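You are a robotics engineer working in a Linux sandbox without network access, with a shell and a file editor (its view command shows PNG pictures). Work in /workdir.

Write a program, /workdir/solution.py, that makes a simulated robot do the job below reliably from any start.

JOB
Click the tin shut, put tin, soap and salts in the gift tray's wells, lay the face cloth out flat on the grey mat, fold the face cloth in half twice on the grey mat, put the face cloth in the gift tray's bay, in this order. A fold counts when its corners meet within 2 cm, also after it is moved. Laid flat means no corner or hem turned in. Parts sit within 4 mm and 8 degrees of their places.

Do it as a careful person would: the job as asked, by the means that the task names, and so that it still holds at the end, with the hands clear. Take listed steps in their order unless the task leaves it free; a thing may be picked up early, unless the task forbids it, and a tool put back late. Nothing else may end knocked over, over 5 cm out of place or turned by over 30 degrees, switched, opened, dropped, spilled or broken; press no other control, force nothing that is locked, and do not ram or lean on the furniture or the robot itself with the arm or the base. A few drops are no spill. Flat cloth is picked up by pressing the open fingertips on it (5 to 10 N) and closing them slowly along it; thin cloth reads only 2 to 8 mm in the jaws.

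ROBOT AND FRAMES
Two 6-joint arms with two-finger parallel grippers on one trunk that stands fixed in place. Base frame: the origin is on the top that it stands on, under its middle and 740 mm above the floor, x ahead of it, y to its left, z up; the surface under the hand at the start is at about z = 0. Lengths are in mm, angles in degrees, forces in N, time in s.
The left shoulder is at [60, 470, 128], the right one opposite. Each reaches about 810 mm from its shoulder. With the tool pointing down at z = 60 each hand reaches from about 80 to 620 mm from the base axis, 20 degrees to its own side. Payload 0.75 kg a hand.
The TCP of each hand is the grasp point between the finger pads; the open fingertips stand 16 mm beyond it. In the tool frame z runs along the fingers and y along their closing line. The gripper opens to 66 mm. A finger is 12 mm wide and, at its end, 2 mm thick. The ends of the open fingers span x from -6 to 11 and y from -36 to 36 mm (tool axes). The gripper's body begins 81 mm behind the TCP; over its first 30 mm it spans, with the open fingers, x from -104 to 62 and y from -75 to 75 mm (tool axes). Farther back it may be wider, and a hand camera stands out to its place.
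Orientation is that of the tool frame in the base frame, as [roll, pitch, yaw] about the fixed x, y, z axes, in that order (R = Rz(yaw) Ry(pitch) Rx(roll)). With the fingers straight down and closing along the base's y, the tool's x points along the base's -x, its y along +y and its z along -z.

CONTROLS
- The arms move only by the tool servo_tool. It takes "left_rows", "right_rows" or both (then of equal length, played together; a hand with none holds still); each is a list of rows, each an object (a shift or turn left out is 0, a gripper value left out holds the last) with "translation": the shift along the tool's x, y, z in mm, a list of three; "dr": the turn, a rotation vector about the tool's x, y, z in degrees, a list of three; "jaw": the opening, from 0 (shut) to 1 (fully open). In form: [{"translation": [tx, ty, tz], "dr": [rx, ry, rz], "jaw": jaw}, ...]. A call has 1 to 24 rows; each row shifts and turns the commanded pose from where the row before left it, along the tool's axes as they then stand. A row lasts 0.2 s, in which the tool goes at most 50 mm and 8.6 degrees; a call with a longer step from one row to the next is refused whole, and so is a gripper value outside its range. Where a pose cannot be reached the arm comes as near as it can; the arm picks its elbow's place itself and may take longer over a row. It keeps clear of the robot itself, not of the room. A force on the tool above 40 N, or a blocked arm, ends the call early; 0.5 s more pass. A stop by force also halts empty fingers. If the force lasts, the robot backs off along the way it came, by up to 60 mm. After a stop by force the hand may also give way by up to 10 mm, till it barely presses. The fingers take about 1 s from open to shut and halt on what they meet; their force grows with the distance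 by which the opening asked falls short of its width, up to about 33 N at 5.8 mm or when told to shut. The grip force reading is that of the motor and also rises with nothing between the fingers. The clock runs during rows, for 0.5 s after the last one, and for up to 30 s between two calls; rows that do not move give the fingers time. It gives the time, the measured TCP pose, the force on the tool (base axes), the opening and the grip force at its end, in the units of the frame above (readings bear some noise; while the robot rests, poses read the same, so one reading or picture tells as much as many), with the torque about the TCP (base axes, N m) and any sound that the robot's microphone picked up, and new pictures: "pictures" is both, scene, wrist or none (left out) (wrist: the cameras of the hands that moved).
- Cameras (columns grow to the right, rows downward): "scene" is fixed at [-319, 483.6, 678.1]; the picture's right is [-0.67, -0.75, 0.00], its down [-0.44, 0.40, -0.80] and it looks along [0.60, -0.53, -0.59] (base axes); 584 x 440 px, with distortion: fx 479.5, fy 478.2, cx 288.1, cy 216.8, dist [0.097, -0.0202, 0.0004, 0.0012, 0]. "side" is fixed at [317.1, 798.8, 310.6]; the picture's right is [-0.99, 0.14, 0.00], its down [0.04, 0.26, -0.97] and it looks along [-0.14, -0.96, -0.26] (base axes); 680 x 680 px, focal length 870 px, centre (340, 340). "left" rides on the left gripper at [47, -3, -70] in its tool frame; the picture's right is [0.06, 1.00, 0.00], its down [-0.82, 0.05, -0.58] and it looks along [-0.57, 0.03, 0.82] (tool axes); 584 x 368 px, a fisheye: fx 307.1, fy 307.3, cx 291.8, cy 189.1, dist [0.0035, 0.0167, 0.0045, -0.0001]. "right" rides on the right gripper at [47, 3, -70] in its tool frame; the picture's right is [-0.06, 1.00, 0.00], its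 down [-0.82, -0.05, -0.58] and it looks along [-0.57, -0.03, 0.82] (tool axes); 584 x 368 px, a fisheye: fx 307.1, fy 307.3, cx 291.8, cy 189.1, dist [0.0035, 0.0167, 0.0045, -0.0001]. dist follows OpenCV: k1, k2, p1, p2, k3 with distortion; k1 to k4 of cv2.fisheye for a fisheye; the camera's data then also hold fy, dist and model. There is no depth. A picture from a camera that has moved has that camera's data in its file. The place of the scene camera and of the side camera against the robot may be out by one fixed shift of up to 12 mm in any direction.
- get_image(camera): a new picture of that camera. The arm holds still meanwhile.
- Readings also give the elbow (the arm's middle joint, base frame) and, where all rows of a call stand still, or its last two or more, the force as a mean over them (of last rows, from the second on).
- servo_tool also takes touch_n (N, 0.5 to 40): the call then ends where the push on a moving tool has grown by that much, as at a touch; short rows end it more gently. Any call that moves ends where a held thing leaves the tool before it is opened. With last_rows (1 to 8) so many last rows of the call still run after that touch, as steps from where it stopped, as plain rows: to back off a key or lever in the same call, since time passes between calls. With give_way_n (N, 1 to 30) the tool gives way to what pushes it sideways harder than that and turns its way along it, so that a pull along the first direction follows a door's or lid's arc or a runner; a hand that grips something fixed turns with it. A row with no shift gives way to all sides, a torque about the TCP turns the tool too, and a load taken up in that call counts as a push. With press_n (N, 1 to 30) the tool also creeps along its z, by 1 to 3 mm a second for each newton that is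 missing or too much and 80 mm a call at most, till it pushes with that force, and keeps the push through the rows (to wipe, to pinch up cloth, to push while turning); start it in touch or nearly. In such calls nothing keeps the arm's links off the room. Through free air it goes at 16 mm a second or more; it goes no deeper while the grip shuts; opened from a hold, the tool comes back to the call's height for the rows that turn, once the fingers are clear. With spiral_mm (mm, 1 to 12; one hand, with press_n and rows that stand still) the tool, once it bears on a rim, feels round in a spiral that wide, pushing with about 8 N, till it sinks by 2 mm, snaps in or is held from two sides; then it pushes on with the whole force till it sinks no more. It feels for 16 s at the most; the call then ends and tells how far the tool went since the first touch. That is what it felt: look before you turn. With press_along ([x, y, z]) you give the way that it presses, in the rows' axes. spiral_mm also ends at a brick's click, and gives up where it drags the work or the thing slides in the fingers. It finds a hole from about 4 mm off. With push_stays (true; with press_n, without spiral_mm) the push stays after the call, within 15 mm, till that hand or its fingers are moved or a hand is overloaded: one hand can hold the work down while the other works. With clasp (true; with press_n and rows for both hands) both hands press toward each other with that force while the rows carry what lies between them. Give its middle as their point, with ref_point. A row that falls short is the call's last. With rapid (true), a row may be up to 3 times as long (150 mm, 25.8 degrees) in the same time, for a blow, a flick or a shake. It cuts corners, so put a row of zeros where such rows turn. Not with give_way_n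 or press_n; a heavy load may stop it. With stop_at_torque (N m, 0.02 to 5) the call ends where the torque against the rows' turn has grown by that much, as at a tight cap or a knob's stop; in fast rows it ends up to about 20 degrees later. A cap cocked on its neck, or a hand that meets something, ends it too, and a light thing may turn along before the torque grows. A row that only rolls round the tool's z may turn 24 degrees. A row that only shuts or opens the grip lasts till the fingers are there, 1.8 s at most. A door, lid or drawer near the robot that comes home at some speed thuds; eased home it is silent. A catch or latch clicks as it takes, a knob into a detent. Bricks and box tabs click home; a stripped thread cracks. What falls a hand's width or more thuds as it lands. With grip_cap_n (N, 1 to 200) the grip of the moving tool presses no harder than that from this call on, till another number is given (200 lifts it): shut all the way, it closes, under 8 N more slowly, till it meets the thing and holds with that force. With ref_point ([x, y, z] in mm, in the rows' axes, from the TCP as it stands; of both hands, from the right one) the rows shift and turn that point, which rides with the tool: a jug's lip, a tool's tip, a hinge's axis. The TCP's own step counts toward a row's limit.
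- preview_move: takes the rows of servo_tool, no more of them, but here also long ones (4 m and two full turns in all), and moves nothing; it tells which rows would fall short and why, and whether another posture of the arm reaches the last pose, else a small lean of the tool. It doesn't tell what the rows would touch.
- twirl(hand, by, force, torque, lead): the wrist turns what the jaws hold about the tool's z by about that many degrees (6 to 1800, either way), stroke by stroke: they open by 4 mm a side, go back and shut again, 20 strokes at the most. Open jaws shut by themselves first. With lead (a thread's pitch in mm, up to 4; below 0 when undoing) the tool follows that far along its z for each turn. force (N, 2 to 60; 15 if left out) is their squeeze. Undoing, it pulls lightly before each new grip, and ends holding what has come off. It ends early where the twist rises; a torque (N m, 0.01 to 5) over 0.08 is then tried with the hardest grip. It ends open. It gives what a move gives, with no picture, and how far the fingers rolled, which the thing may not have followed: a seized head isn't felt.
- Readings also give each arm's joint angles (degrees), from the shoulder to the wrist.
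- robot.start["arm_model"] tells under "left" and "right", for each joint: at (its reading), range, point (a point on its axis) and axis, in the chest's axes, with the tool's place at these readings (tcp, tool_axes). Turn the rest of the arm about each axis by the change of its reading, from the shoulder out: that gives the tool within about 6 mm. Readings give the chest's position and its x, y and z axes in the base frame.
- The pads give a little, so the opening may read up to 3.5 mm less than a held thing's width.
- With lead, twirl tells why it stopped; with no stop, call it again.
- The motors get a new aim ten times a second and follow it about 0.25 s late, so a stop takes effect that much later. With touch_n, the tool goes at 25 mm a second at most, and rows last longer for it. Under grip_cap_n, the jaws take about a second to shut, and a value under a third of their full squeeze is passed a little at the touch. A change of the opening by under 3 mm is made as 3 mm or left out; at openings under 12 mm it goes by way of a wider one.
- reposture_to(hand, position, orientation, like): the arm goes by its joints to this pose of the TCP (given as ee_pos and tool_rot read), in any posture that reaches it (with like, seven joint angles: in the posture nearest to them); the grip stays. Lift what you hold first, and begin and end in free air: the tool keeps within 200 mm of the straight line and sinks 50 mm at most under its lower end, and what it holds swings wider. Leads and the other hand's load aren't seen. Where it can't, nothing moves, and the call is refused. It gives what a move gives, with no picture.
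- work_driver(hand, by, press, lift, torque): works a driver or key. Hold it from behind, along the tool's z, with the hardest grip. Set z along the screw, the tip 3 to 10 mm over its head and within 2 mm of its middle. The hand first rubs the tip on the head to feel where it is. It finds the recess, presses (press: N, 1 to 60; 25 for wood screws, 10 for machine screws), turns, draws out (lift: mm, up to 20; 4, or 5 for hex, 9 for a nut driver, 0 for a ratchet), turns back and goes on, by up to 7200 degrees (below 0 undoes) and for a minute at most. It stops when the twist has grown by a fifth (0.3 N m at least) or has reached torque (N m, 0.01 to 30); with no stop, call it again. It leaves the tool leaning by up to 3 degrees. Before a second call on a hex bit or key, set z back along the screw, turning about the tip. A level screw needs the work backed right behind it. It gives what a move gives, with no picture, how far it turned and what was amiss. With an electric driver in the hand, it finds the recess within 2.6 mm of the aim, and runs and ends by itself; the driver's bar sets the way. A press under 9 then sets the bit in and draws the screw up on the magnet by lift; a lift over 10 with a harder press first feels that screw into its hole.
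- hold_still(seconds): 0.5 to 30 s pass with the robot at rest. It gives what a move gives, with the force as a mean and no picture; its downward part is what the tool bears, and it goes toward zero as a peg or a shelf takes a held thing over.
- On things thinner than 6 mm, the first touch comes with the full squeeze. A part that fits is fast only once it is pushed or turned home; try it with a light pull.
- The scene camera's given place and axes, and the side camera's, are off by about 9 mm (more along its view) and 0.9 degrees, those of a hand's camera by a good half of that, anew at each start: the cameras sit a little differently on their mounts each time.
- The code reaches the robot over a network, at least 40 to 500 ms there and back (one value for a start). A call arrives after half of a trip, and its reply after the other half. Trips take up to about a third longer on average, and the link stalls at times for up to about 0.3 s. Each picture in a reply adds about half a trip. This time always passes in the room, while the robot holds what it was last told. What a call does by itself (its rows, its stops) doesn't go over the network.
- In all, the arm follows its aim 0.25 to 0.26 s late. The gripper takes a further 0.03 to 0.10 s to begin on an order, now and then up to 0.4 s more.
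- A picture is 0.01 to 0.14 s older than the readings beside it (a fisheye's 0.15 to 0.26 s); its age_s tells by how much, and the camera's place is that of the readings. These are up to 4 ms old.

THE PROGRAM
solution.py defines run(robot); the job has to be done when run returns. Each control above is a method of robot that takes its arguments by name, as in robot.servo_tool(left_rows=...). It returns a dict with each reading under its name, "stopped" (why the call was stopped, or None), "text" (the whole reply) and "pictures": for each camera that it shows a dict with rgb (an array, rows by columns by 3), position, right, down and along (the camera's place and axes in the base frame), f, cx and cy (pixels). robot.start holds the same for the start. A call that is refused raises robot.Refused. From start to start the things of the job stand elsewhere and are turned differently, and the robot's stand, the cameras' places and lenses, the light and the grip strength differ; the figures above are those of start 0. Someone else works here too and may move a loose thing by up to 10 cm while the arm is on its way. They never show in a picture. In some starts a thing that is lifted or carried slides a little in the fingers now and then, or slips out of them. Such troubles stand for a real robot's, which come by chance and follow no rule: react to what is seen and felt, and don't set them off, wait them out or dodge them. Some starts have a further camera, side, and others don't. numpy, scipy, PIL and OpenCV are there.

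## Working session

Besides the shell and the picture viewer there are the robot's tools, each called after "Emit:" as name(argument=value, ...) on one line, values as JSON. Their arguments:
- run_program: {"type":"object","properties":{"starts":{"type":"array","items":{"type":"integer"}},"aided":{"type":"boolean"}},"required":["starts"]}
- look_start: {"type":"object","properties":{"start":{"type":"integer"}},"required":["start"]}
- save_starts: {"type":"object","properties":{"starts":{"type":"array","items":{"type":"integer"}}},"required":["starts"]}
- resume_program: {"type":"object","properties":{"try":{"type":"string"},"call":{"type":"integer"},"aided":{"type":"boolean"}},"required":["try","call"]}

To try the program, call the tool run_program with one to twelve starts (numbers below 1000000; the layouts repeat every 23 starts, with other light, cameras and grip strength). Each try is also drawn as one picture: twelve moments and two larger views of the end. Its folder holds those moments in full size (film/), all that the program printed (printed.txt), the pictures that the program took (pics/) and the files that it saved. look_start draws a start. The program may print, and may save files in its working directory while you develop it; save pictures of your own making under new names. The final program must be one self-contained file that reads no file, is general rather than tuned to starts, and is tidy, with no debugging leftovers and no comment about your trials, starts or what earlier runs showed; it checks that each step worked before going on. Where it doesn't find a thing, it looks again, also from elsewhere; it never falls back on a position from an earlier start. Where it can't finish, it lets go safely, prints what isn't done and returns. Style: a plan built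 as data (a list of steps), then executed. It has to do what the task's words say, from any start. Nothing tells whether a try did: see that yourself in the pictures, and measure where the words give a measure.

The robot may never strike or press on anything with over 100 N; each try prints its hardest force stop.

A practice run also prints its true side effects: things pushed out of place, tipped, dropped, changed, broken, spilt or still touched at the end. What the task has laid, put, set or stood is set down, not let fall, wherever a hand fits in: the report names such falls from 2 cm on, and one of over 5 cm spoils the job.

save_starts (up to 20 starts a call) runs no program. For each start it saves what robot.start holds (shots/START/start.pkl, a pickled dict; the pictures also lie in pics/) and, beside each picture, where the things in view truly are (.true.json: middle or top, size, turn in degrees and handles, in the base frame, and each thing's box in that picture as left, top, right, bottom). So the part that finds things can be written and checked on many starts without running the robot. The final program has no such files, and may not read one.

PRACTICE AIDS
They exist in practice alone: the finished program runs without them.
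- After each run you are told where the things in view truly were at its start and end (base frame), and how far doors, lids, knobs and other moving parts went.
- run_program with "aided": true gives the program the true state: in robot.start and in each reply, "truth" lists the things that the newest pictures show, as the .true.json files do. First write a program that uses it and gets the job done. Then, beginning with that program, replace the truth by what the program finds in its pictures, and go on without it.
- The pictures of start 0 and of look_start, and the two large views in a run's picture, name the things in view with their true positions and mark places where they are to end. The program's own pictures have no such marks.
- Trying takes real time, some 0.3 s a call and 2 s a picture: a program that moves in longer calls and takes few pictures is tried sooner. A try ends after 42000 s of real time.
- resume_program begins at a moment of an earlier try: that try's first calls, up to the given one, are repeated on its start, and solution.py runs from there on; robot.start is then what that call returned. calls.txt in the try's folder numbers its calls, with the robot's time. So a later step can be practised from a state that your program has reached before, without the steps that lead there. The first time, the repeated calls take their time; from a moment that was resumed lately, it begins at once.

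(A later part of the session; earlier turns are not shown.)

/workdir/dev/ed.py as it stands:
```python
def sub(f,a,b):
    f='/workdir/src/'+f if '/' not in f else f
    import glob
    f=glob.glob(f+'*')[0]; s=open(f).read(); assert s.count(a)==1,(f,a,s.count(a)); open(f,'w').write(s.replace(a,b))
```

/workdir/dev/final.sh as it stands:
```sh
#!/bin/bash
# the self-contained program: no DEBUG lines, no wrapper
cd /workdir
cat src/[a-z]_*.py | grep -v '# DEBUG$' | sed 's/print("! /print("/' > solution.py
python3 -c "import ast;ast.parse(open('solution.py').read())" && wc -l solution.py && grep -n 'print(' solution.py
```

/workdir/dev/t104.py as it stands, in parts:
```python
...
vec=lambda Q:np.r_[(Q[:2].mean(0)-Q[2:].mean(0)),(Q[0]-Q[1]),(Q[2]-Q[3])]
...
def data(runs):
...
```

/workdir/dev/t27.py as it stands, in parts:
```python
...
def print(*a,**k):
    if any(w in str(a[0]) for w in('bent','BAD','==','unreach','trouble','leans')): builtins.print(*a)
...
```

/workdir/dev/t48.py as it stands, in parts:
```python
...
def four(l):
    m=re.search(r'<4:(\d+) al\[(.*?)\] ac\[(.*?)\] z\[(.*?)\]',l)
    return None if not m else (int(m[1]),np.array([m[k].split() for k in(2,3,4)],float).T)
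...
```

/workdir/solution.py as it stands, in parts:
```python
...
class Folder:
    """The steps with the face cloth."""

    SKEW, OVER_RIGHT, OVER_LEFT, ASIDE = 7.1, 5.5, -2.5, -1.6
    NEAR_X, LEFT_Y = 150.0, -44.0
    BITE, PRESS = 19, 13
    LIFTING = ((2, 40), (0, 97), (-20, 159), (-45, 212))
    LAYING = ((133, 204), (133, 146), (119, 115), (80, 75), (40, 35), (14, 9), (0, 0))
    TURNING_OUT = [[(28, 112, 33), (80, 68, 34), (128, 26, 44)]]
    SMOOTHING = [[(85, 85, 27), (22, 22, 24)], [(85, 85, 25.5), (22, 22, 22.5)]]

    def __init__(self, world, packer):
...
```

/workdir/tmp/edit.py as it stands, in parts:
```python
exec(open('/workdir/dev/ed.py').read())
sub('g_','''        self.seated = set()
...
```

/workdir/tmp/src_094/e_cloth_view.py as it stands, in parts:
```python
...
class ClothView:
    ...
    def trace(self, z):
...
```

```bash
cd /workdir; python3 dev/t48.py 74; python3 - <<'E'
exec(open('/workdir/dev/t104.py').read().split('if __name__')[0])
for r in (71,72,73,74,75,76,80,83,84,85,94,95,96):
    M,B=data([r]); print(r,'mat',M.mean(0) if len(M) else '','bay',B.mean(0) if len(B) else '',len(B))
E
```

```text
start variant         | fold1 R(s,x) L(s,x) | max c0-c1 | c2-c3 | mov-lie  z0 || bay max ...
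368                 |  9   5   3 -13 || 25: -22   7 |  5  12 | -8   8 z31 || 22: -15   4 | 17   8 |  5   6 z38
371                 | 13  11   8 -13 || 15: -13   2 |  0   9 | -4   6 z27 || 14:  -8   6 |  8   0 |  6   4 z34
372                 |  9   7   7 -12 || 18: -14   3 |  5   9 | -8   3 z24 || 19: -12  -3 |  8  -1 | -4 -11 z30
375                 |  9   6   6 -11 || 14: -13   4 |  6   9 | -2   6 z23 || 19: -10   4 | 12   3 |  8  -2 z30
377                 |  9   6   3 -10 || 14: -13   5 |  4   7 | -2   3 z24 || 17: -10   5 | 10  -5 |  6  -1 z30
379                 |  9   7   3 -10 || 16: -14   3 |  5   8 | -4   6 z24 || 15: -12   8 |  8   1 | -2   4 z34
380                 | 12  22   8   1 || 23:  -3  24 |  8  -2 |-12  -4 z25 || 28:  -5  28 | 11   3 | -5  -4 z30
382                 | 10   9   4 -11 || 21: -18   3 |  4  10 | -8   8 z23 || 19: -12   3 | 15   5 |  0  11 z31
385                 | 12  10   8 -11 || 15: -11   5 |  8   9 | -6  -1 z23 || 13:  -7   3 |  8   2 | -2  -8 z36
386                 |  9   8   3 -11 || 20: -20   1 |  5  10 | -6   2 z22 || 16: -14   0 | 11  12 | -0  -2 z31
389                 | 12  11   6  -9 || 13: -12   6 |  6   7 | -2   6 z23 || 13:  -9   9 | 12   2 |  2   4 z34
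390                 |  9  10   6  -6 || 15: -12   9 |  7   4 | -2   4 z23 || 15:  -8  10 | 13   1 |  4   2 z33
71 mat [ -1.9   1.6 -12.    4.1   6.9   8.8] bay [  2.9  -4.4 -10.    2.9  10.8   0. ] 12
72 mat  bay [-0.1 -2.8 -8.2  8.6 10.8  2.3] 12
73 mat  bay [ 0.3 -4.8 -6.7  6.6  9.3 -2.4] 12
74 mat [ -5.4   3.9 -13.8   6.    5.2   7.7] bay [  1.5   0.2 -10.2   6.4  11.1   2.6] 12
75 mat  bay [ 2.8 -4.4 -8.6  5.6 10.2 -0.7] 12
76 mat [ -4.3   2.  -10.8   6.8   6.9   8.6] bay [ 0.8 -4.7 -7.8  6.5  9.8 -0.5] 12
80 mat  bay [ 2.1  2.1 -9.4  6.4  9.  -1.5] 11
83 mat [ -1.3   3.6 -12.2   5.4   6.5   7.7] bay [ 3.7 -1.  -9.9  5.8 10.9  0.6] 12
84 mat [ -4.6   2.7 -12.   10.    7.1   8.4] bay [ 1.2 -5.6 -8.6  9.4 12.8 -2.9] 8
85 mat  bay [-0.5 -1.9 -8.   9.4 11.   3.5] 12
94 mat [ -4.1   2.4 -11.2   6.5   6.2   8.8] bay [ 1.2 -3.4 -8.6  4.8 10.3  2.2] 12
95 mat [ -0.6  -0.2 -18.2  -1.1  -1.2   5.4] bay [  5.5  -4.1 -15.2  -3.4   4.2   0.8] 12
96 mat [ -0.8   6.6 -13.3   3.5   4.9   7.3] bay  0
```

```bash
cd /workdir && cat > dev/t118.py <<'E'
exec(open('/workdir/dev/t104.py').read().split('if __name__')[0])
np.set_printoptions(precision=2)
SK=np.array([-0.55,0,1.5,1.3,1.3,1.0]); AS=np.array([0,1.,0,0,0,0]); FL=np.array([-0.4,0,0,0,0,0])
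off={74:1.8*AS+2*FL,96:1.8*AS+2*FL}; X,Y=[],[]
nums=lambda l:list(map(float,re.findall(r'-?\d+\.?\d*',l)))
for r in (71,74,76,83,84,94,95,96):
    for d in sorted(glob.glob('/workdir/runs/%03d_*'%r)):
        T=[l[1:].strip() for l in open(d+'/trace.txt') if l.startswith('!')]
        i=max(k for k,l in enumerate(T) if l.startswith('plan')); U=T[i:]; g=lambda t:[l for l in U if l.startswith(t)]
        if not g('wiped') or not four(g('wiped')[0]): continue
        pl=nums(g('plan')[0]); tk=nums(g('took')[0]); ap=nums(g('apex')[0]); co=[nums(l) for l in g('corner')]; dn=nums(g('down')[0]); tt=nums(g('taut')[0])
        st=nums([l for l in T[:i] if l.startswith('strip')][-1])
        if len(co[1])<2: continue
        X.append([tk[0],tk[1],tk[2],tk[3],ap[0],co[0][0],co[0][1],co[1][0],co[1][1],pl[0],pl[1],pl[2],pl[3],st[0]-st[2],(st[0]+st[2])/2,st[1]-st[3],(st[1]+st[3])/2,st[4],tt[2]])
        Y.append(vec(four(g('wiped')[0])[1][:,:2])-off.get(r,0))
X,Y=np.array(X),np.array(Y); N='gap tkx tky tkz apex c0x c0y c1x c1y draw tilt lean endtilt dlen len dwid wid misfit tautz'.split(); print(len(X))
for j,yn in enumerate('p t Aal Aac Bal Bac'.split()):
    y=Y[:,j]; cs=[np.corrcoef(X[:,k],y)[0,1] for k in range(len(N))]; print(yn,'sd %.1f'%y.std(),' '.join('%s %.2f'%(n,c) for n,c in zip(N,cs) if abs(c)>0.22))
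    S=[]
    def loo(S):
        A=np.c_[np.ones(len(X)),X[:,S]]; H=A@np.linalg.pinv(A); return ((y-H@y)/(1-np.diag(H))).std()
    for _ in range(4):
        k=min((k for k in range(len(N)) if k not in S),key=lambda k:loo(S+[k])); S.append(k); A=np.c_[np.ones(len(X)),X[:,S]-X[:,S].mean(0)]
        print('    ',[N[k] for k in S],np.linalg.lstsq(A,y,rcond=None)[0],'loo %.2f'%loo(S))
print(dict(zip(N,zip(X.mean(0).round(1).tolist(),X.std(0).round(1).tolist()))))
E
python3 dev/t118.py
```

```text
92
p sd 4.1 tky 0.34 apex 0.41 c0y 0.30 c1x 0.26 c1y -0.30 dlen 0.22 len -0.30 dwid 0.29 wid -0.37 misfit -0.26
     ['apex'] [-2.58  0.38] loo 3.81
     ['apex', 'len'] [-2.58  0.35 -0.51] loo 3.71
     ['apex', 'len', 'c0y'] [-2.58  0.27 -0.54  0.29] loo 3.69
     ['apex', 'len', 'c0y', 'tky'] [-2.58  0.2  -0.49  0.34  0.51] loo 3.68
t sd 4.0 apex -0.29 c0x -0.27 c1y 0.36
     ['c1y'] [2.37 0.37] loo 3.82
     ['c1y', 'dwid'] [2.37 0.5  0.61] loo 3.58
     ['c1y', 'dwid', 'len'] [2.37 0.49 0.64 0.39] loo 3.55
     ['c1y', 'dwid', 'len', 'misfit'] [ 2.37  0.52  0.77  0.67 -0.57] loo 3.46
Aal sd 4.5 tky -0.27 c0y -0.34 c1x -0.34 endtilt 0.22 dlen -0.28 len 0.31 misfit 0.39
     ['misfit'] [-12.99   0.89] loo 4.19
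     ['misfit', 'dwid'] [-12.99   1.03  -0.56] loo 4.03
     ['misfit', 'dwid', 'c0x'] [-12.99   0.85  -0.82  -0.56] loo 3.97
     ['misfit', 'dwid', 'c0x', 'c0y'] [-12.99   0.75  -0.73  -0.53  -0.28] loo 3.94
Aac sd 5.0 tky -0.48 apex -0.60 c0y -0.40 c1x -0.40 c1y 0.45 dlen -0.27 len 0.39 dwid -0.58 wid 0.43
     ['apex'] [ 4.95 -0.67] loo 4.14
     ['apex', 'dwid'] [ 4.95 -0.5  -0.86] loo 3.66
     ['apex', 'dwid', 'len'] [ 4.95 -0.46 -0.83  0.74] loo 3.35
     ['apex', 'dwid', 'len', 'c1x'] [ 4.95 -0.44 -0.8   0.57 -0.31] loo 3.20
Bal sd 3.7 tky -0.27 apex -0.51 c0x -0.37 c0y -0.47 c1x -0.35 c1y 0.29 endtilt 0.29 dlen -0.36 len 0.54 misfit 0.53
     ['len'] [5.25 1.  ] loo 3.19
     ['len', 'c0y'] [ 5.25  1.02 -0.81] loo 2.66
     ['len', 'c0y', 'apex'] [ 5.25  0.95 -0.59 -0.22] loo 2.53
     ['len', 'c0y', 'apex', 'wid'] [ 5.25  1.08 -0.66 -0.26 -0.8 ] loo 2.45
Bac sd 3.1 tkz 0.24 apex -0.25 c0x -0.29 c1x -0.31 draw 0.32 dlen -0.43 len 0.34 dwid 0.22 misfit 0.65
     ['misfit'] [7.8  1.05] loo 2.45
     ['misfit', 'draw'] [7.8  1.02 0.22] loo 2.29
     ['misfit', 'draw', 'tkz'] [7.8  1.01 0.2  0.48] loo 2.29
     ['misfit', 'draw', 'tkz', 'tilt'] [7.8  1.01 0.2  0.48 0.  ] loo 2.29
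{'gap': (8.3, 1.1), 'tkx': (1.4, 1.0), 'tky': (3.2, 1.4), 'tkz': (4.9, 0.8), 'apex': (48.6, 4.5), 'c0x': (-2.7, 2.5), 'c0y': (-1.6, 2.2), 'c1x': (-4.4, 3.5), 'c1y': (-9.6, 3.8), 'draw': (12.1, 4.1), 'tilt': (0.0, 0.0), 'lean': (45.0, 0.0), 'endtilt': (6.0, 2.9), 'dlen': (2.0, 2.9), 'len': (283.7, 2.0), 'dwid': (1.0, 2.4), 'wid': (139.2, 1.1), 'misfit': (5.4, 1.9), 'tautz': (17.3, 0.8)}
numpy/lib/_function_base_impl.py:3065: RuntimeWarning: invalid value encountered in divide
  c /= stddev[:, None]
numpy/lib/_function_base_impl.py:3066: RuntimeWarning: invalid value encountered in divide
  c /= stddev[None, :]
```

```bash
cd /workdir && python3 - <<'E'
exec(open('/workdir/dev/ed.py').read())
sub('i_','7.1, 5.5, -2.5, -1.6','7.2, 5.5, -2.5, -2.2')
E
dev/final.sh && cp solution.py tmp/final_097.py && rm -rf tmp/src_097 && cp -r src tmp/src_097; cat tmp/r85.py | head -8; cat dev/addrun.py dev/t107.py; grep -c DEBUG solution.py
```

```text
2281 solution.py
2275:            print("could not " + steps[index].name + ":", trouble)
2279:                print("not done:", "; ".join(step.name for step in steps[index:]))
R=[
(700,(269,206,-8),(218,321),(292,311,-8),(359,300),[[213,239,31],[211,251,24],[213,252,17],[204,241,13]],(257,167)),
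(701,(263,170,-39),(276,295),(334,249,-38),(388,206),[[232,222,38],[240,231,22],[246,227,14],[235,221,13]],(234,135)),
(702,(223,211,-75),(308,304),(328,232,-75),(344,165),[[117,253,26],[116,265,13],[122,257,9],[133,256,9]],(185,197)),
(703,(241,203,40),(122,242),(179,288,40),(232,333),[[210,193,32],[179,191,22],[182,187,13],[189,183,9]],(275,160)),
(704,(314,200,146),(312,74),(249,118,146),(192,153),[[331,313,29],[323,320,18],[341,321,15],[330,316,10]],(339,227)),
(705,(273,84,42),(151,117),(208,167,42),(257,214),[[225,53,29],[220,48,14],[224,66,15],[226,48,11]],(313,44)),
(706,(259,221,-102),(377,265),(361,192,-102),(347,125),[[175,304,32],[178,320,22],[173,314,15],[169,306,10]],(210,228)),
import sys,numpy as np
run=int(sys.argv[1]); exec(open('/workdir/tmp/r%d.py'%run).read())
exec(open('/workdir/dev/t94.py').read().split('if __name__')[0]); judge([r[:6] for r in R])
s=open('/workdir/dev/ends.py').read()
if 'ENDS[%d]'%run not in s: open('/workdir/dev/ends.py','a').write('\nENDS[%d]=%r\n'%(run,{r[0]:(r[6],r[5]) for r in R}))
exec(open('/workdir/dev/t104.py').read().split('if __name__')[0])
for r,v in zip(R,data([run])[1]): print(r[0],'p t A B',f(v),'%.1f'%mx(v))
import sys,glob,numpy as np
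for d in sorted(glob.glob('runs/%03d_start*'%int(sys.argv[1]))):
    t=np.array([0]+[float(l.split()[1]) for l in open(d+'/calls.txt')]); D=np.r_[0,np.diff(t)]
    P=[n for n in range(90,len(D)-4) if D[n-1]<1.25 and D[n-2]<1.9 and 3.9<D[n]<5.6 and D[n+1]>1.2]
    print(d,len(D)-1,[(n,D[n-2:n+5].round(1).tolist()) for n in P[-4:]])
0
```

Emit:
run_program(starts=[712,713,714,715,716,717,718,719,720,721,722,723])

```text
start 712: the program ran to its end; ended at 490 s after 182 calls; force stops 0; side effects: none; picture: runs/097_start712/film.png
truly, at the start (base frame, mm): scrub tin middle [305.0, 185.0, 23.0], turned -144.0 degrees; soap bar middle [170.0, 205.0, 20.0], turned -152.0 degrees; bath salt tube middle [225.0, 125.0, 37.0], turned -144.0 degrees; tin lid middle [246.0, 263.0, 12.0], turned -144.0 degrees; face cloth middle [366.0, -539.0, 22.0], its own corners [[317.0, -595.0, 5.0], [410.0, -564.0, 3.0], [430.0, -412.0, 3.0], [266.0, -567.0, 4.0]], 32% lying open; grey mat top [185.0, -210.0, 0.0], turned 90.0 degrees; gift tray's bay top [233.0, 199.0, 6.0], turned -144.0 degrees; gift tray middle [257.0, 166.0, 12.0], turned -144.0 degrees
truly, at the end (base frame, mm): scrub tin middle [373.0, 120.0, 29.0], turned -147.0 degrees; soap bar middle [313.0, 75.0, 28.0], turned -144.0 degrees; bath salt tube middle [257.0, 35.0, 37.0], turned -145.0 degrees; tin lid middle [373.0, 120.0, 44.0], turned -144.0 degrees; face cloth middle [241.0, 185.0, 22.0], its own corners [[162.0, 185.0, 44.0], [148.0, 199.0, 34.0], [149.0, 199.0, 22.0], [181.0, 210.0, 9.0]], 23% lying open; grey mat top [185.0, -210.0, 0.0], turned 90.0 degrees; gift tray's bay top [233.0, 199.0, 6.0], turned -144.0 degrees; gift tray middle [257.0, 166.0, 12.0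], turned -144.0 degrees; cotton bud pot middle [675.0, -480.0, 48.0], turned -75.0 degrees

start 713: the program ran to its end; ended at 486 s after 186 calls; force stops 0; side effects: none; picture: runs/097_start713/film.png
truly, at the start (base frame, mm): scrub tin middle [314.0, 137.0, 23.0], turned 147.0 degrees; soap bar middle [282.0, 269.0, 20.0], turned 139.0 degrees; bath salt tube middle [228.0, 189.0, 37.0], turned 147.0 degrees; tin lid middle [364.0, 220.0, 12.0], turned 147.0 degrees; face cloth middle [283.0, -546.0, 22.0], its own corners [[252.0, -615.0, 6.0], [335.0, -558.0, 3.0], [316.0, -409.0, 3.0], [188.0, -594.0, 5.0]], 33% lying open; grey mat top [185.0, -160.0, 0.0], turned 90.0 degrees; gift tray's bay top [300.0, 209.0, 6.0], turned 147.0 degrees; gift tray middle [278.0, 174.0, 12.0], turned 147.0 degrees
truly, at the end (base frame, mm): scrub tin middle [279.0, 49.0, 29.0], turned 147.0 degrees; soap bar middle [215.0, 88.0, 28.0], turned 147.0 degrees; bath salt tube middle [156.0, 127.0, 37.0], turned 149.0 degrees; tin lid middle [279.0, 49.0, 44.0], turned 149.0 degrees; face cloth middle [302.0, 207.0, 20.0], its own corners [[291.0, 290.0, 36.0], [290.0, 304.0, 22.0], [295.0, 300.0, 15.0], [287.0, 293.0, 12.0]], 26% lying open; grey mat top [185.0, -160.0, 0.0], turned 90.0 degrees; gift tray's bay top [300.0, 209.0, 6.0], turned 147.0 degrees; gift tray middle [278.0, 174.0, 12.0], turned 147.0 degrees

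start 714: the program ran to its end; ended at 488 s after 197 calls; force stops 0; side effects: none; picture: runs/097_start714/film.png
truly, at the start (base frame, mm): scrub tin middle [242.0, 87.0, 23.0], turned 88.0 degrees; soap bar middle [340.0, 181.0, 20.0], turned 80.0 degrees; bath salt tube middle [244.0, 187.0, 37.0], turned 88.0 degrees; tin lid middle [339.0, 85.0, 12.0], turned 88.0 degrees; face cloth middle [306.0, -437.0, 22.0], its own corners [[272.0, -508.0, 3.0], [355.0, -454.0, 3.0], [352.0, -302.0, 3.0], [209.0, -481.0, 4.0]], 33% lying open; grey mat top [185.0, -110.0, 0.0], turned 90.0 degrees; gift tray's bay top [297.0, 135.0, 6.0], turned 88.0 degrees; gift tray middle [256.0, 136.0, 12.0], turned 88.0 degrees
truly, at the end (base frame, mm): scrub tin middle [152.0, 64.0, 29.0], turned 85.0 degrees; soap bar middle [155.0, 139.0, 28.0], turned 89.0 degrees; bath salt tube middle [155.0, 207.0, 37.0], turned 86.0 degrees; tin lid middle [152.0, 64.0, 44.0], turned 87.0 degrees; face cloth middle [299.0, 124.0, 18.0], its own corners [[234.0, 182.0, 31.0], [230.0, 192.0, 21.0], [232.0, 194.0, 16.0], [230.0, 181.0, 9.0]], 26% lying open; grey mat top [185.0, -110.0, 0.0], turned 90.0 degrees; gift tray's bay top [301.0, 128.0, 6.0], turned 89.0 degrees; gift tray middle [260.0, 129.0, 12.0], turned 89.0 degrees; cotton bud pot middle [675.0, -380.0, 48.0], turned -75.0 degrees; jar candle middle [665.0, -500.0, 45.0], turned -100.0 degrees

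start 715: the program ran to its end; ended at 516 s after 192 calls; force stops 0; side effects: none; picture: runs/097_start715/film.png
truly, at the start (base frame, mm): scrub tin middle [237.0, 244.0, 23.0], turned 31.0 degrees; soap bar middle [369.0, 215.0, 20.0], turned 23.0 degrees; bath salt tube middle [322.0, 298.0, 37.0], turned 31.0 degrees; tin lid middle [289.0, 162.0, 12.0], turned 31.0 degrees; face cloth middle [350.0, -419.0, 20.0], its own corners [[304.0, -480.0, 3.0], [398.0, -448.0, 3.0], [419.0, -292.0, 3.0], [246.0, -448.0, 4.0]], 35% lying open; grey mat top [185.0, -110.0, 0.0], turned 90.0 degrees; gift tray's bay top [307.0, 225.0, 6.0], turned 31.0 degrees; gift tray middle [286.0, 260.0, 12.0], turned 31.0 degrees; cotton bud pot middle [675.0, -380.0, 48.0], turned -75.0 degrees
truly, at the end (base frame, mm): scrub tin middle [174.0, 315.0, 29.0], turned 27.0 degrees; soap bar middle [236.0, 355.0, 28.0], turned 31.0 degrees; bath salt tube middle [296.0, 390.0, 37.0], turned 29.0 degrees; tin lid middle [174.0, 315.0, 44.0], turned 31.0 degrees; face cloth middle [309.0, 215.0, 21.0], its own corners [[228.0, 246.0, 30.0], [222.0, 257.0, 21.0], [227.0, 255.0, 14.0], [232.0, 250.0, 10.0]], 25% lying open; grey mat top [185.0, -110.0, 0.0], turned 90.0 degrees; gift tray's bay top [307.0, 225.0, 6.0], turned 31.0 degrees; gift tray middle [286.0, 260.0, 12.0], turned 31.0 degrees; cotton bud pot middle [675.0, -380.0, 48.0], turned -75.0 degrees; jar candle middle [665.0, -500.0, 45.0], turned -100.0 degrees

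start 716: the program ran to its end; ended at 488 s after 186 calls; force stops 0; side effects: none; picture: runs/097_start716/film.png
truly, at the start (base frame, mm): scrub tin middle [267.0, 243.0, 23.0], turned -96.0 degrees; soap bar middle [163.0, 155.0, 20.0], turned -104.0 degrees; bath salt tube middle [259.0, 143.0, 37.0], turned -96.0 degrees; tin lid middle [170.0, 251.0, 12.0], turned -96.0 degrees; face cloth middle [283.0, -552.0, 21.0], its own corners [[271.0, -627.0, 5.0], [336.0, -551.0, 3.0], [285.0, -411.0, 3.0], [194.0, -623.0, 4.0]], 34% lying open; grey mat top [185.0, -210.0, 0.0], turned 90.0 degrees; gift tray's bay top [209.0, 198.0, 6.0], turned -96.0 degrees; gift tray middle [250.0, 194.0, 12.0], turned -96.0 degrees
truly, at the end (base frame, mm): scrub tin middle [363.0, 251.0, 29.0], turned -99.0 degrees; soap bar middle [354.0, 177.0, 28.0], turned -95.0 degrees; bath salt tube middle [347.0, 108.0, 37.0], turned -96.0 degrees; tin lid middle [363.0, 251.0, 44.0], turned -96.0 degrees; face cloth middle [206.0, 185.0, 18.0], its own corners [[156.0, 262.0, 28.0], [153.0, 268.0, 16.0], [168.0, 272.0, 12.0], [161.0, 257.0, 9.0]], 27% lying open; grey mat top [185.0, -210.0, 0.0], turned 90.0 degrees; gift tray's bay top [209.0, 198.0, 6.0], turned -96.0 degrees; gift tray middle [250.0, 194.0, 12.0], turned -96.0 degrees

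start 717: the program ran to its end; ended at 552 s after 198 calls; force stops 0; side effects: none; picture: runs/097_start717/film.png
truly, at the start (base frame, mm): scrub tin middle [204.0, 263.0, 23.0], turned -86.0 degrees; soap bar middle [118.0, 158.0, 20.0], turned -94.0 degrees; bath salt tube middle [213.0, 163.0, 37.0], turned -86.0 degrees; tin lid middle [108.0, 254.0, 12.0], turned -86.0 degrees; face cloth middle [310.0, -505.0, 20.0], its own corners [[286.0, -575.0, 4.0], [364.0, -515.0, 3.0], [335.0, -363.0, 3.0], [205.0, -560.0, 4.0]], 35% lying open; grey mat top [185.0, -210.0, 0.0], turned 90.0 degrees; gift tray's bay top [155.0, 209.0, 6.0], turned -86.0 degrees; gift tray middle [196.0, 212.0, 12.0], turned -86.0 degrees
truly, at the end (base frame, mm): scrub tin middle [296.0, 288.0, 29.0], turned -88.0 degrees; soap bar middle [302.0, 214.0, 28.0], turned -86.0 degrees; bath salt tube middle [307.0, 144.0, 37.0], turned -86.0 degrees; tin lid middle [296.0, 288.0, 44.0], turned -86.0 degrees; face cloth middle [156.0, 194.0, 21.0], its own corners [[114.0, 252.0, 39.0], [107.0, 275.0, 35.0], [103.0, 273.0, 27.0], [98.0, 269.0, 11.0]], 26% lying open; grey mat top [185.0, -210.0, 0.0], turned 90.0 degrees; gift tray's bay top [155.0, 209.0, 6.0], turned -86.0 degrees; gift tray middle [196.0, 212.0, 12.0], turned -86.0 degrees; cotton bud pot middle [675.0, -480.0, 48.0], turned -75.0 degrees

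start 718: the program ran to its end; ended at 589 s after 231 calls; force stops 0; side effects: none; picture: runs/097_start718/film.png
truly, at the start (base frame, mm): scrub tin middle [288.0, 172.0, 23.0], turned 105.0 degrees; soap bar middle [354.0, 290.0, 20.0], turned 97.0 degrees; bath salt tube middle [261.0, 268.0, 37.0], turned 105.0 degrees; tin lid middle [381.0, 198.0, 12.0], turned 105.0 degrees; face cloth middle [271.0, -333.0, 21.0], its own corners [[260.0, -407.0, 5.0], [327.0, -338.0, 3.0], [285.0, -192.0, 3.0], [178.0, -399.0, 5.0]], 35% lying open; grey mat top [185.0, -60.0, 0.0], turned 90.0 degrees; gift tray's bay top [327.0, 233.0, 6.0], turned 105.0 degrees; gift tray middle [287.0, 223.0, 12.0], turned 105.0 degrees
truly, at the end (base frame, mm): scrub tin middle [200.0, 131.0, 29.0], turned 103.0 degrees; soap bar middle [184.0, 203.0, 28.0], turned 105.0 degrees; bath salt tube middle [165.0, 270.0, 37.0], turned 103.0 degrees; tin lid middle [200.0, 131.0, 44.0], turned 104.0 degrees; face cloth middle [326.0, 222.0, 19.0], its own corners [[253.0, 274.0, 31.0], [247.0, 279.0, 22.0], [253.0, 284.0, 16.0], [256.0, 271.0, 10.0]], 26% lying open; grey mat top [185.0, -60.0, 0.0], turned 90.0 degrees; gift tray's bay top [327.0, 233.0, 6.0], turned 105.0 degrees; gift tray middle [287.0, 223.0, 12.0], turned 105.0 degrees; jar candle middle [665.0, -450.0, 45.0], turned -100.0 degrees; cotton bud pot middle [675.0, -330.0, 48.0], turned -75.0 degrees

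start 719: the program ran to its end; ended at 534 s after 189 calls; force stops 0; side effects: none; picture: runs/097_start719/film.png
truly, at the start (base frame, mm): scrub tin middle [285.0, 184.0, 23.0], turned -173.0 degrees; soap bar middle [176.0, 264.0, 20.0], turned 179.0 degrees; bath salt tube middle [186.0, 169.0, 37.0], turned -173.0 degrees; tin lid middle [270.0, 280.0, 12.0], turned -173.0 degrees; face cloth middle [277.0, -406.0, 22.0], its own corners [[248.0, -476.0, 6.0], [328.0, -418.0, 3.0], [301.0, -267.0, 3.0], [179.0, -457.0, 4.0]], 33% lying open; grey mat top [185.0, -110.0, 0.0], turned 90.0 degrees; gift tray's bay top [229.0, 230.0, 6.0], turned -173.0 degrees; gift tray middle [234.0, 189.0, 12.0], turned -173.0 degrees; cotton bud pot middle [675.0, -380.0, 48.0], turned -75.0 degrees
truly, at the end (base frame, mm): scrub tin middle [316.0, 92.0, 29.0], turned -176.0 degrees; soap bar middle [241.0, 83.0, 28.0], turned -172.0 degrees; bath salt tube middle [172.0, 74.0, 37.0], turned -173.0 degrees; tin lid middle [316.0, 92.0, 44.0], turned -173.0 degrees; face cloth middle [230.0, 224.0, 20.0], its own corners [[170.0, 285.0, 39.0], [166.0, 295.0, 31.0], [172.0, 297.0, 24.0], [174.0, 280.0, 9.0]], 25% lying open; grey mat top [185.0, -110.0, 0.0], turned 90.0 degrees; gift tray's bay top [229.0, 230.0, 6.0], turned -173.0 degrees; gift tray middle [234.0, 189.0, 12.0], turned -173.0 degrees; cotton bud pot middle [675.0, -380.0, 48.0], turned -75.0 degrees; jar candle middle [665.0, -500.0, 45.0], turned -100.0 degrees

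start 720: the program ran to its end; ended at 469 s after 176 calls; force stops 0; side effects: none; picture: runs/097_start720/film.png
truly, at the start (base frame, mm): scrub tin middle [304.0, 177.0, 23.0], turned -175.0 degrees; soap bar middle [198.0, 263.0, 20.0], turned 177.0 degrees; bath salt tube middle [204.0, 167.0, 37.0], turned -175.0 degrees; tin lid middle [294.0, 274.0, 12.0], turned -175.0 degrees; face cloth middle [316.0, -575.0, 21.0], its own corners [[284.0, -648.0, 5.0], [366.0, -592.0, 3.0], [358.0, -439.0, 3.0], [211.0, -613.0, 5.0]], 34% lying open; grey mat top [185.0, -210.0, 0.0], turned 90.0 degrees; gift tray's bay top [250.0, 226.0, 6.0], turned -175.0 degrees; gift tray middle [253.0, 185.0, 12.0], turned -175.0 degrees
truly, at the end (base frame, mm): scrub tin middle [328.0, 84.0, 29.0], turned -176.0 degrees; soap bar middle [254.0, 80.0, 28.0], turned -175.0 degrees; bath salt tube middle [185.0, 73.0, 37.0], turned -177.0 degrees; tin lid middle [328.0, 84.0, 44.0], turned -172.0 degrees; face cloth middle [254.0, 218.0, 20.0], its own corners [[196.0, 285.0, 30.0], [194.0, 297.0, 20.0], [199.0, 293.0, 15.0], [207.0, 288.0, 9.0]], 26% lying open; grey mat top [185.0, -210.0, 0.0], turned 90.0 degrees; gift tray's bay top [250.0, 226.0, 6.0], turned -175.0 degrees; gift tray middle [253.0, 185.0, 12.0], turned -175.0 degrees; cotton bud pot middle [675.0, -480.0, 48.0], turned -75.0 degrees

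start 721: the program ran to its end; ended at 575 s after 201 calls; force stops 0; side effects: none; picture: runs/097_start721/film.png
truly, at the start (base frame, mm): scrub tin middle [213.0, 35.0, 23.0], turned 41.0 degrees; soap bar middle [349.0, 29.0, 20.0], turned 33.0 degrees; bath salt tube middle [287.0, 103.0, 37.0], turned 41.0 degrees; tin lid middle [279.0, -36.0, 12.0], turned 41.0 degrees; face cloth middle [294.0, -450.0, 21.0], its own corners [[263.0, -521.0, 5.0], [346.0, -465.0, 3.0], [330.0, -313.0, 3.0], [199.0, -499.0, 6.0]], 34% lying open; grey mat top [185.0, -160.0, 0.0], turned 90.0 degrees; gift tray's bay top [286.0, 28.0, 6.0], turned 41.0 degrees; gift tray middle [259.0, 59.0, 12.0], turned 41.0 degrees
truly, at the end (base frame, mm): scrub tin middle [141.0, 107.0, 29.0], turned 35.0 degrees; soap bar middle [200.0, 155.0, 28.0], turned 40.0 degrees; bath salt tube middle [251.0, 200.0, 37.0], turned 34.0 degrees; tin lid middle [141.0, 107.0, 44.0], turned 37.0 degrees; face cloth middle [292.0, 13.0, 19.0], its own corners [[201.0, 18.0, 26.0], [197.0, 35.0, 20.0], [203.0, 24.0, 15.0], [203.0, 19.0, 10.0]], 26% lying open; grey mat top [185.0, -160.0, 0.0], turned 90.0 degrees; gift tray's bay top [286.0, 38.0, 6.0], turned 40.0 degrees; gift tray middle [260.0, 69.0, 12.0], turned 40.0 degrees

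start 722: the program ran to its end; ended at 564 s after 213 calls; force stops 0; side effects: none; picture: runs/097_start722/film.png
truly, at the start (base frame, mm): scrub tin middle [299.0, 244.0, 23.0], turned -136.0 degrees; soap bar middle [163.0, 243.0, 20.0], turned -144.0 degrees; bath salt tube middle [229.0, 173.0, 37.0], turned -136.0 degrees; tin lid middle [230.0, 312.0, 12.0], turned -136.0 degrees; face cloth middle [305.0, -537.0, 21.0], its own corners [[285.0, -610.0, 7.0], [361.0, -547.0, 3.0], [327.0, -397.0, 3.0], [213.0, -598.0, 4.0]], 34% lying open; grey mat top [185.0, -210.0, 0.0], turned 90.0 degrees; gift tray's bay top [226.0, 247.0, 6.0], turned -136.0 degrees; gift tray middle [255.0, 218.0, 12.0], turned -136.0 degrees; cotton bud pot middle [675.0, -480.0, 48.0], turned -75.0 degrees; jar candle middle [665.0, -600.0, 45.0], turned -100.0 degrees
truly, at the end (base frame, mm): scrub tin middle [377.0, 189.0, 29.0], turned -140.0 degrees; soap bar middle [326.0, 136.0, 28.0], turned -136.0 degrees; bath salt tube middle [276.0, 89.0, 37.0], turned -135.0 degrees; tin lid middle [377.0, 189.0, 44.0], turned -131.0 degrees; face cloth middle [231.0, 237.0, 21.0], its own corners [[243.0, 319.0, 28.0], [250.0, 331.0, 22.0], [249.0, 326.0, 16.0], [236.0, 327.0, 12.0]], 26% lying open; grey mat top [185.0, -210.0, 0.0], turned 90.0 degrees; gift tray's bay top [227.0, 247.0, 6.0], turned -136.0 degrees; gift tray middle [256.0, 217.0, 12.0], turned -136.0 degrees

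start 723: the program ran to its end; ended at 577 s after 202 calls; force stops 0; side effects: none; picture: runs/097_start723/film.png
truly, at the start (base frame, mm): scrub tin middle [221.0, 225.0, 23.0], turned -8.0 degrees; soap bar middle [304.0, 118.0, 20.0], turned -16.0 degrees; bath salt tube middle [320.0, 213.0, 37.0], turned -8.0 degrees; tin lid middle [209.0, 129.0, 12.0], turned -8.0 degrees; face cloth middle [302.0, -391.0, 21.0], its own corners [[282.0, -464.0, 8.0], [356.0, -397.0, 3.0], [315.0, -250.0, 3.0], [216.0, -455.0, 5.0]], 33% lying open; grey mat top [185.0, -110.0, 0.0], turned 90.0 degrees; gift tray's bay top [263.0, 166.0, 6.0], turned -8.0 degrees; gift tray middle [269.0, 206.0, 12.0], turned -8.0 degrees
truly, at the end (base frame, mm): scrub tin middle [219.0, 321.0, 29.0], turned -10.0 degrees; soap bar middle [292.0, 309.0, 28.0], turned -8.0 degrees; bath salt tube middle [359.0, 300.0, 37.0], turned -9.0 degrees; tin lid middle [219.0, 321.0, 44.0], turned -7.0 degrees; face cloth middle [262.0, 162.0, 20.0], its own corners [[218.0, 238.0, 30.0], [217.0, 248.0, 19.0], [223.0, 247.0, 14.0], [217.0, 240.0, 9.0]], 25% lying open; grey mat top [185.0, -110.0, 0.0], turned 90.0 degrees; gift tray's bay top [263.0, 165.0, 6.0], turned -8.0 degrees; gift tray middle [269.0, 206.0, 12.0], turned -8.0 degrees; cotton bud pot middle [675.0, -380.0, 48.0], turned -75.0 degrees
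```

```bash
cd /workdir && cat > tmp/r97.py <<'E'
R=[
(712,(257,166,-144),(373,120),(313,75,-144),(257,35),[[162,185,44],[148,199,34],[149,199,22],[181,210,9]],(241,185)),
(713,(278,174,147),(279,49),(215,88,147),(156,127),[[291,290,36],[290,304,22],[295,300,15],[287,293,12]],(302,207)),
(714,(260,129,89),(152,64),(155,139,89),(155,207),[[234,182,31],[230,192,21],[232,194,16],[230,181,9]],(299,124)),
(715,(286,260,31),(174,315),(236,355,31),(296,390),[[228,246,30],[222,257,21],[227,255,14],[232,250,10]],(309,215)),
(716,(250,194,-96),(363,251),(354,177,-95),(347,108),[[156,262,28],[153,268,16],[168,272,12],[161,257,9]],(206,185)),
(717,(196,212,-86),(296,288),(302,214,-86),(307,144),[[114,252,39],[107,275,35],[103,273,27],[98,269,11]],(156,194)),
(718,(287,223,105),(200,131),(184,203,105),(165,270),[[253,274,31],[247,279,22],[253,284,16],[256,271,10]],(326,222)),
(719,(234,189,-173),(316,92),(241,83,-172),(172,74),[[170,285,39],[166,295,31],[172,297,24],[174,280,9]],(230,224)),
(720,(253,185,-175),(328,84),(254,80,-175),(185,73),[[196,285,30],[194,297,20],[199,293,15],[207,288,9]],(254,218)),
(721,(260,69,40),(141,107),(200,155,40),(251,200),[[201,18,26],[197,35,20],[203,24,15],[203,19,10]],(292,13)),
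(722,(256,217,-136),(377,189),(326,136,-136),(276,89),[[243,319,28],[250,331,22],[249,326,16],[236,327,12]],(231,237)),
(723,(269,206,-8),(219,321),(292,309,-8),(359,300),[[218,238,30],[217,248,19],[223,247,14],[217,240,9]],(262,162)),
]
E
python3 dev/addrun.py 97; for d in runs/097_*; do echo $d $(cat $d/printed.txt | tr '\n' '|'); done; python3 dev/t107.py 97; cmp solution.py tmp/final_097.py
```

```text
712 wells [0.6 1.3 1. ] soap turn 0 | corners planar 34.8 3d 47.0 to mean 24.1 outside bay -35
713 wells [2.6 1.1 0.7] soap turn 0 | corners planar 14.0 3d 24.5 to mean 7.3 outside bay -28
714 wells [0.9 1.4 0.4] soap turn 0 | corners planar 13.2 3d 22.4 to mean 6.8 outside bay -31
715 wells [1.4 1.5 0.6] soap turn 0 | corners planar 12.5 3d 20.8 to mean 7.2 outside bay -32
716 wells [1.6 1.2 0.8] soap turn 1 | corners planar 16.6 3d 22.4 to mean 11.2 outside bay -35
717 wells [2.1 1.6 0.4] soap turn 0 | corners planar 24.0 3d 36.5 to mean 17.5 outside bay -35
718 wells [2.  1.4 1. ] soap turn 0 | corners planar 13.3 3d 21.4 to mean 7.1 outside bay -36
719 wells [2.6 1.  0.7] soap turn 1 | corners planar 17.1 3d 30.7 to mean 9.9 outside bay -29
720 wells [1.6 1.7 1.5] soap turn 0 | corners planar 15.8 3d 23.9 to mean 8.5 outside bay -27
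721 wells [0.5 2.8 1.3] soap turn 0 | corners planar 17.5 3d 19.8 to mean 11.7 outside bay -26
722 wells [1.9 1.4 1.5] soap turn 0 | corners planar 14.6 3d 19.2 to mean 8.6 outside bay -29
723 wells [1.7 1.6 0.4] soap turn 0 | corners planar 10.3 3d 21.1 to mean 5.7 outside bay -28
712 p t A B  -4 -15 -20   3  10 -32 34.8
713 p t A B   0  -1 -10   9  10   2 14.0
714 p t A B  -1   1 -10   4  13   2 13.2
715 p t A B   1  -5 -12   2   6  -3 12.5
716 p t A B  -2 -10  -5   4  16   3 16.6
717 p t A B  -6  11 -21  11   5   4 24.0
718 p t A B  -0  -5  -6   5  13  -1 13.3
719 p t A B   1  -5 -10   4  17  -3 17.1
720 p t A B  -1  -8 -12   4   4  -9 15.8
721 p t A B   6  -0 -16  -7   4   3 17.5
722 p t A B   2   4 -13   6  10   9 14.6
723 p t A B  -1  -2  -9   4   8   4 10.3
runs/097_start712
runs/097_start713
runs/097_start714
runs/097_start715
runs/097_start716
runs/097_start717
runs/097_start718
runs/097_start719
runs/097_start720
runs/097_start721
runs/097_start722
runs/097_start723
runs/097_start712 182 [(105, [1.6, 0.9, 4.4, 1.3, 5.6, 0.9, 2.9]), (127, [1.6, 1.0, 5.1, 2.2, 3.2, 3.3, 1.6]), (141, [1.3, 0.9, 5.2, 1.8, 3.1, 3.4, 1.5]), (172, [1.7, 0.9, 4.8, 3.8, 4.2, 4.7, 2.3])]
runs/097_start713 186 [(112, [1.4, 0.8, 5.1, 1.6, 3.0, 3.0, 1.4]), (176, [1.3, 0.7, 4.6, 3.6, 4.0, 4.5, 2.6])]
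runs/097_start714 197 [(103, [1.5, 0.8, 5.4, 1.3, 5.4, 1.5, 2.6]), (123, [1.5, 0.8, 5.2, 1.7, 3.0, 3.1, 1.4]), (146, [1.1, 0.9, 4.3, 1.4, 3.0, 3.0, 1.4])]
runs/097_start715 192 [(94, [1.6, 0.9, 5.3, 1.4, 5.5, 1.5, 2.9]), (102, [1.5, 0.9, 4.6, 1.5, 5.6, 0.9, 2.8]), (151, [1.3, 0.9, 4.2, 1.5, 3.1, 3.1, 1.5]), (182, [1.4, 0.9, 4.7, 3.8, 4.9, 4.5, 2.4])]
runs/097_start716 186 [(102, [1.7, 1.1, 5.4, 1.2, 3.8, 5.0, 2.6]), (116, [1.5, 0.8, 4.6, 1.6, 3.0, 3.0, 1.5]), (145, [1.1, 0.8, 4.1, 1.4, 3.0, 2.9, 1.4]), (176, [1.3, 0.8, 4.5, 3.6, 3.4, 4.4, 2.2])]
runs/097_start717 198 [(92, [1.4, 0.9, 5.5, 1.3, 5.5, 1.7, 2.8]), (127, [1.5, 0.9, 4.7, 1.9, 3.1, 3.2, 1.5]), (145, [1.2, 0.9, 5.0, 1.4, 3.1, 3.3, 1.4]), (188, [1.4, 0.9, 4.4, 3.7, 3.3, 4.5, 2.5])]
runs/097_start718 231 [(133, [1.4, 0.8, 5.5, 1.3, 5.5, 1.4, 2.8]), (146, [1.4, 0.9, 4.9, 1.2, 4.3, 5.5, 0.8]), (157, [1.5, 0.8, 5.1, 1.6, 3.1, 3.1, 1.5]), (221, [1.4, 0.8, 4.7, 3.6, 4.9, 4.5, 2.2])]
runs/097_start719 189 [(95, [1.6, 1.0, 5.5, 1.5, 5.8, 1.6, 2.9]), (104, [1.6, 1.0, 5.0, 1.4, 3.8, 5.6, 1.0]), (148, [1.4, 1.0, 4.4, 1.7, 3.2, 3.2, 1.6]), (179, [1.6, 0.9, 5.2, 3.7, 4.3, 4.6, 2.8])]
runs/097_start720 176 [(112, [1.6, 0.9, 4.9, 1.8, 3.1, 3.4, 1.5]), (166, [1.4, 1.0, 4.5, 3.7, 4.1, 4.6, 2.3])]
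runs/097_start721 201 [(151, [1.5, 1.1, 4.0, 1.7, 3.3, 3.3, 1.6]), (182, [1.7, 1.1, 4.8, 3.9, 4.2, 4.7, 3.4])]
runs/097_start722 213 [(144, [1.8, 1.1, 5.6, 1.4, 3.8, 5.2, 3.0]), (158, [1.8, 1.0, 5.5, 1.8, 3.3, 3.4, 1.6]), (172, [1.3, 1.0, 4.5, 1.6, 3.2, 3.2, 1.6]), (203, [1.5, 1.0, 4.0, 3.8, 3.4, 4.6, 2.3])]
runs/097_start723 202 [(108, [1.5, 0.9, 5.4, 1.4, 5.5, 1.6, 2.9]), (132, [1.7, 1.0, 5.3, 1.8, 3.2, 3.3, 1.6]), (161, [1.3, 1.0, 5.0, 1.5, 3.2, 3.1, 1.6]), (192, [1.5, 0.9, 5.2, 3.8, 3.4, 4.6, 2.5])]
```

```bash
cd /workdir && cmp solution.py tmp/final_097.py && echo same; ls | head -50; ls tries 2>/dev/null | tail -20
```

```text
same
dev
pics
runs
shots
sim
solution.py
src
start0
tmp
```

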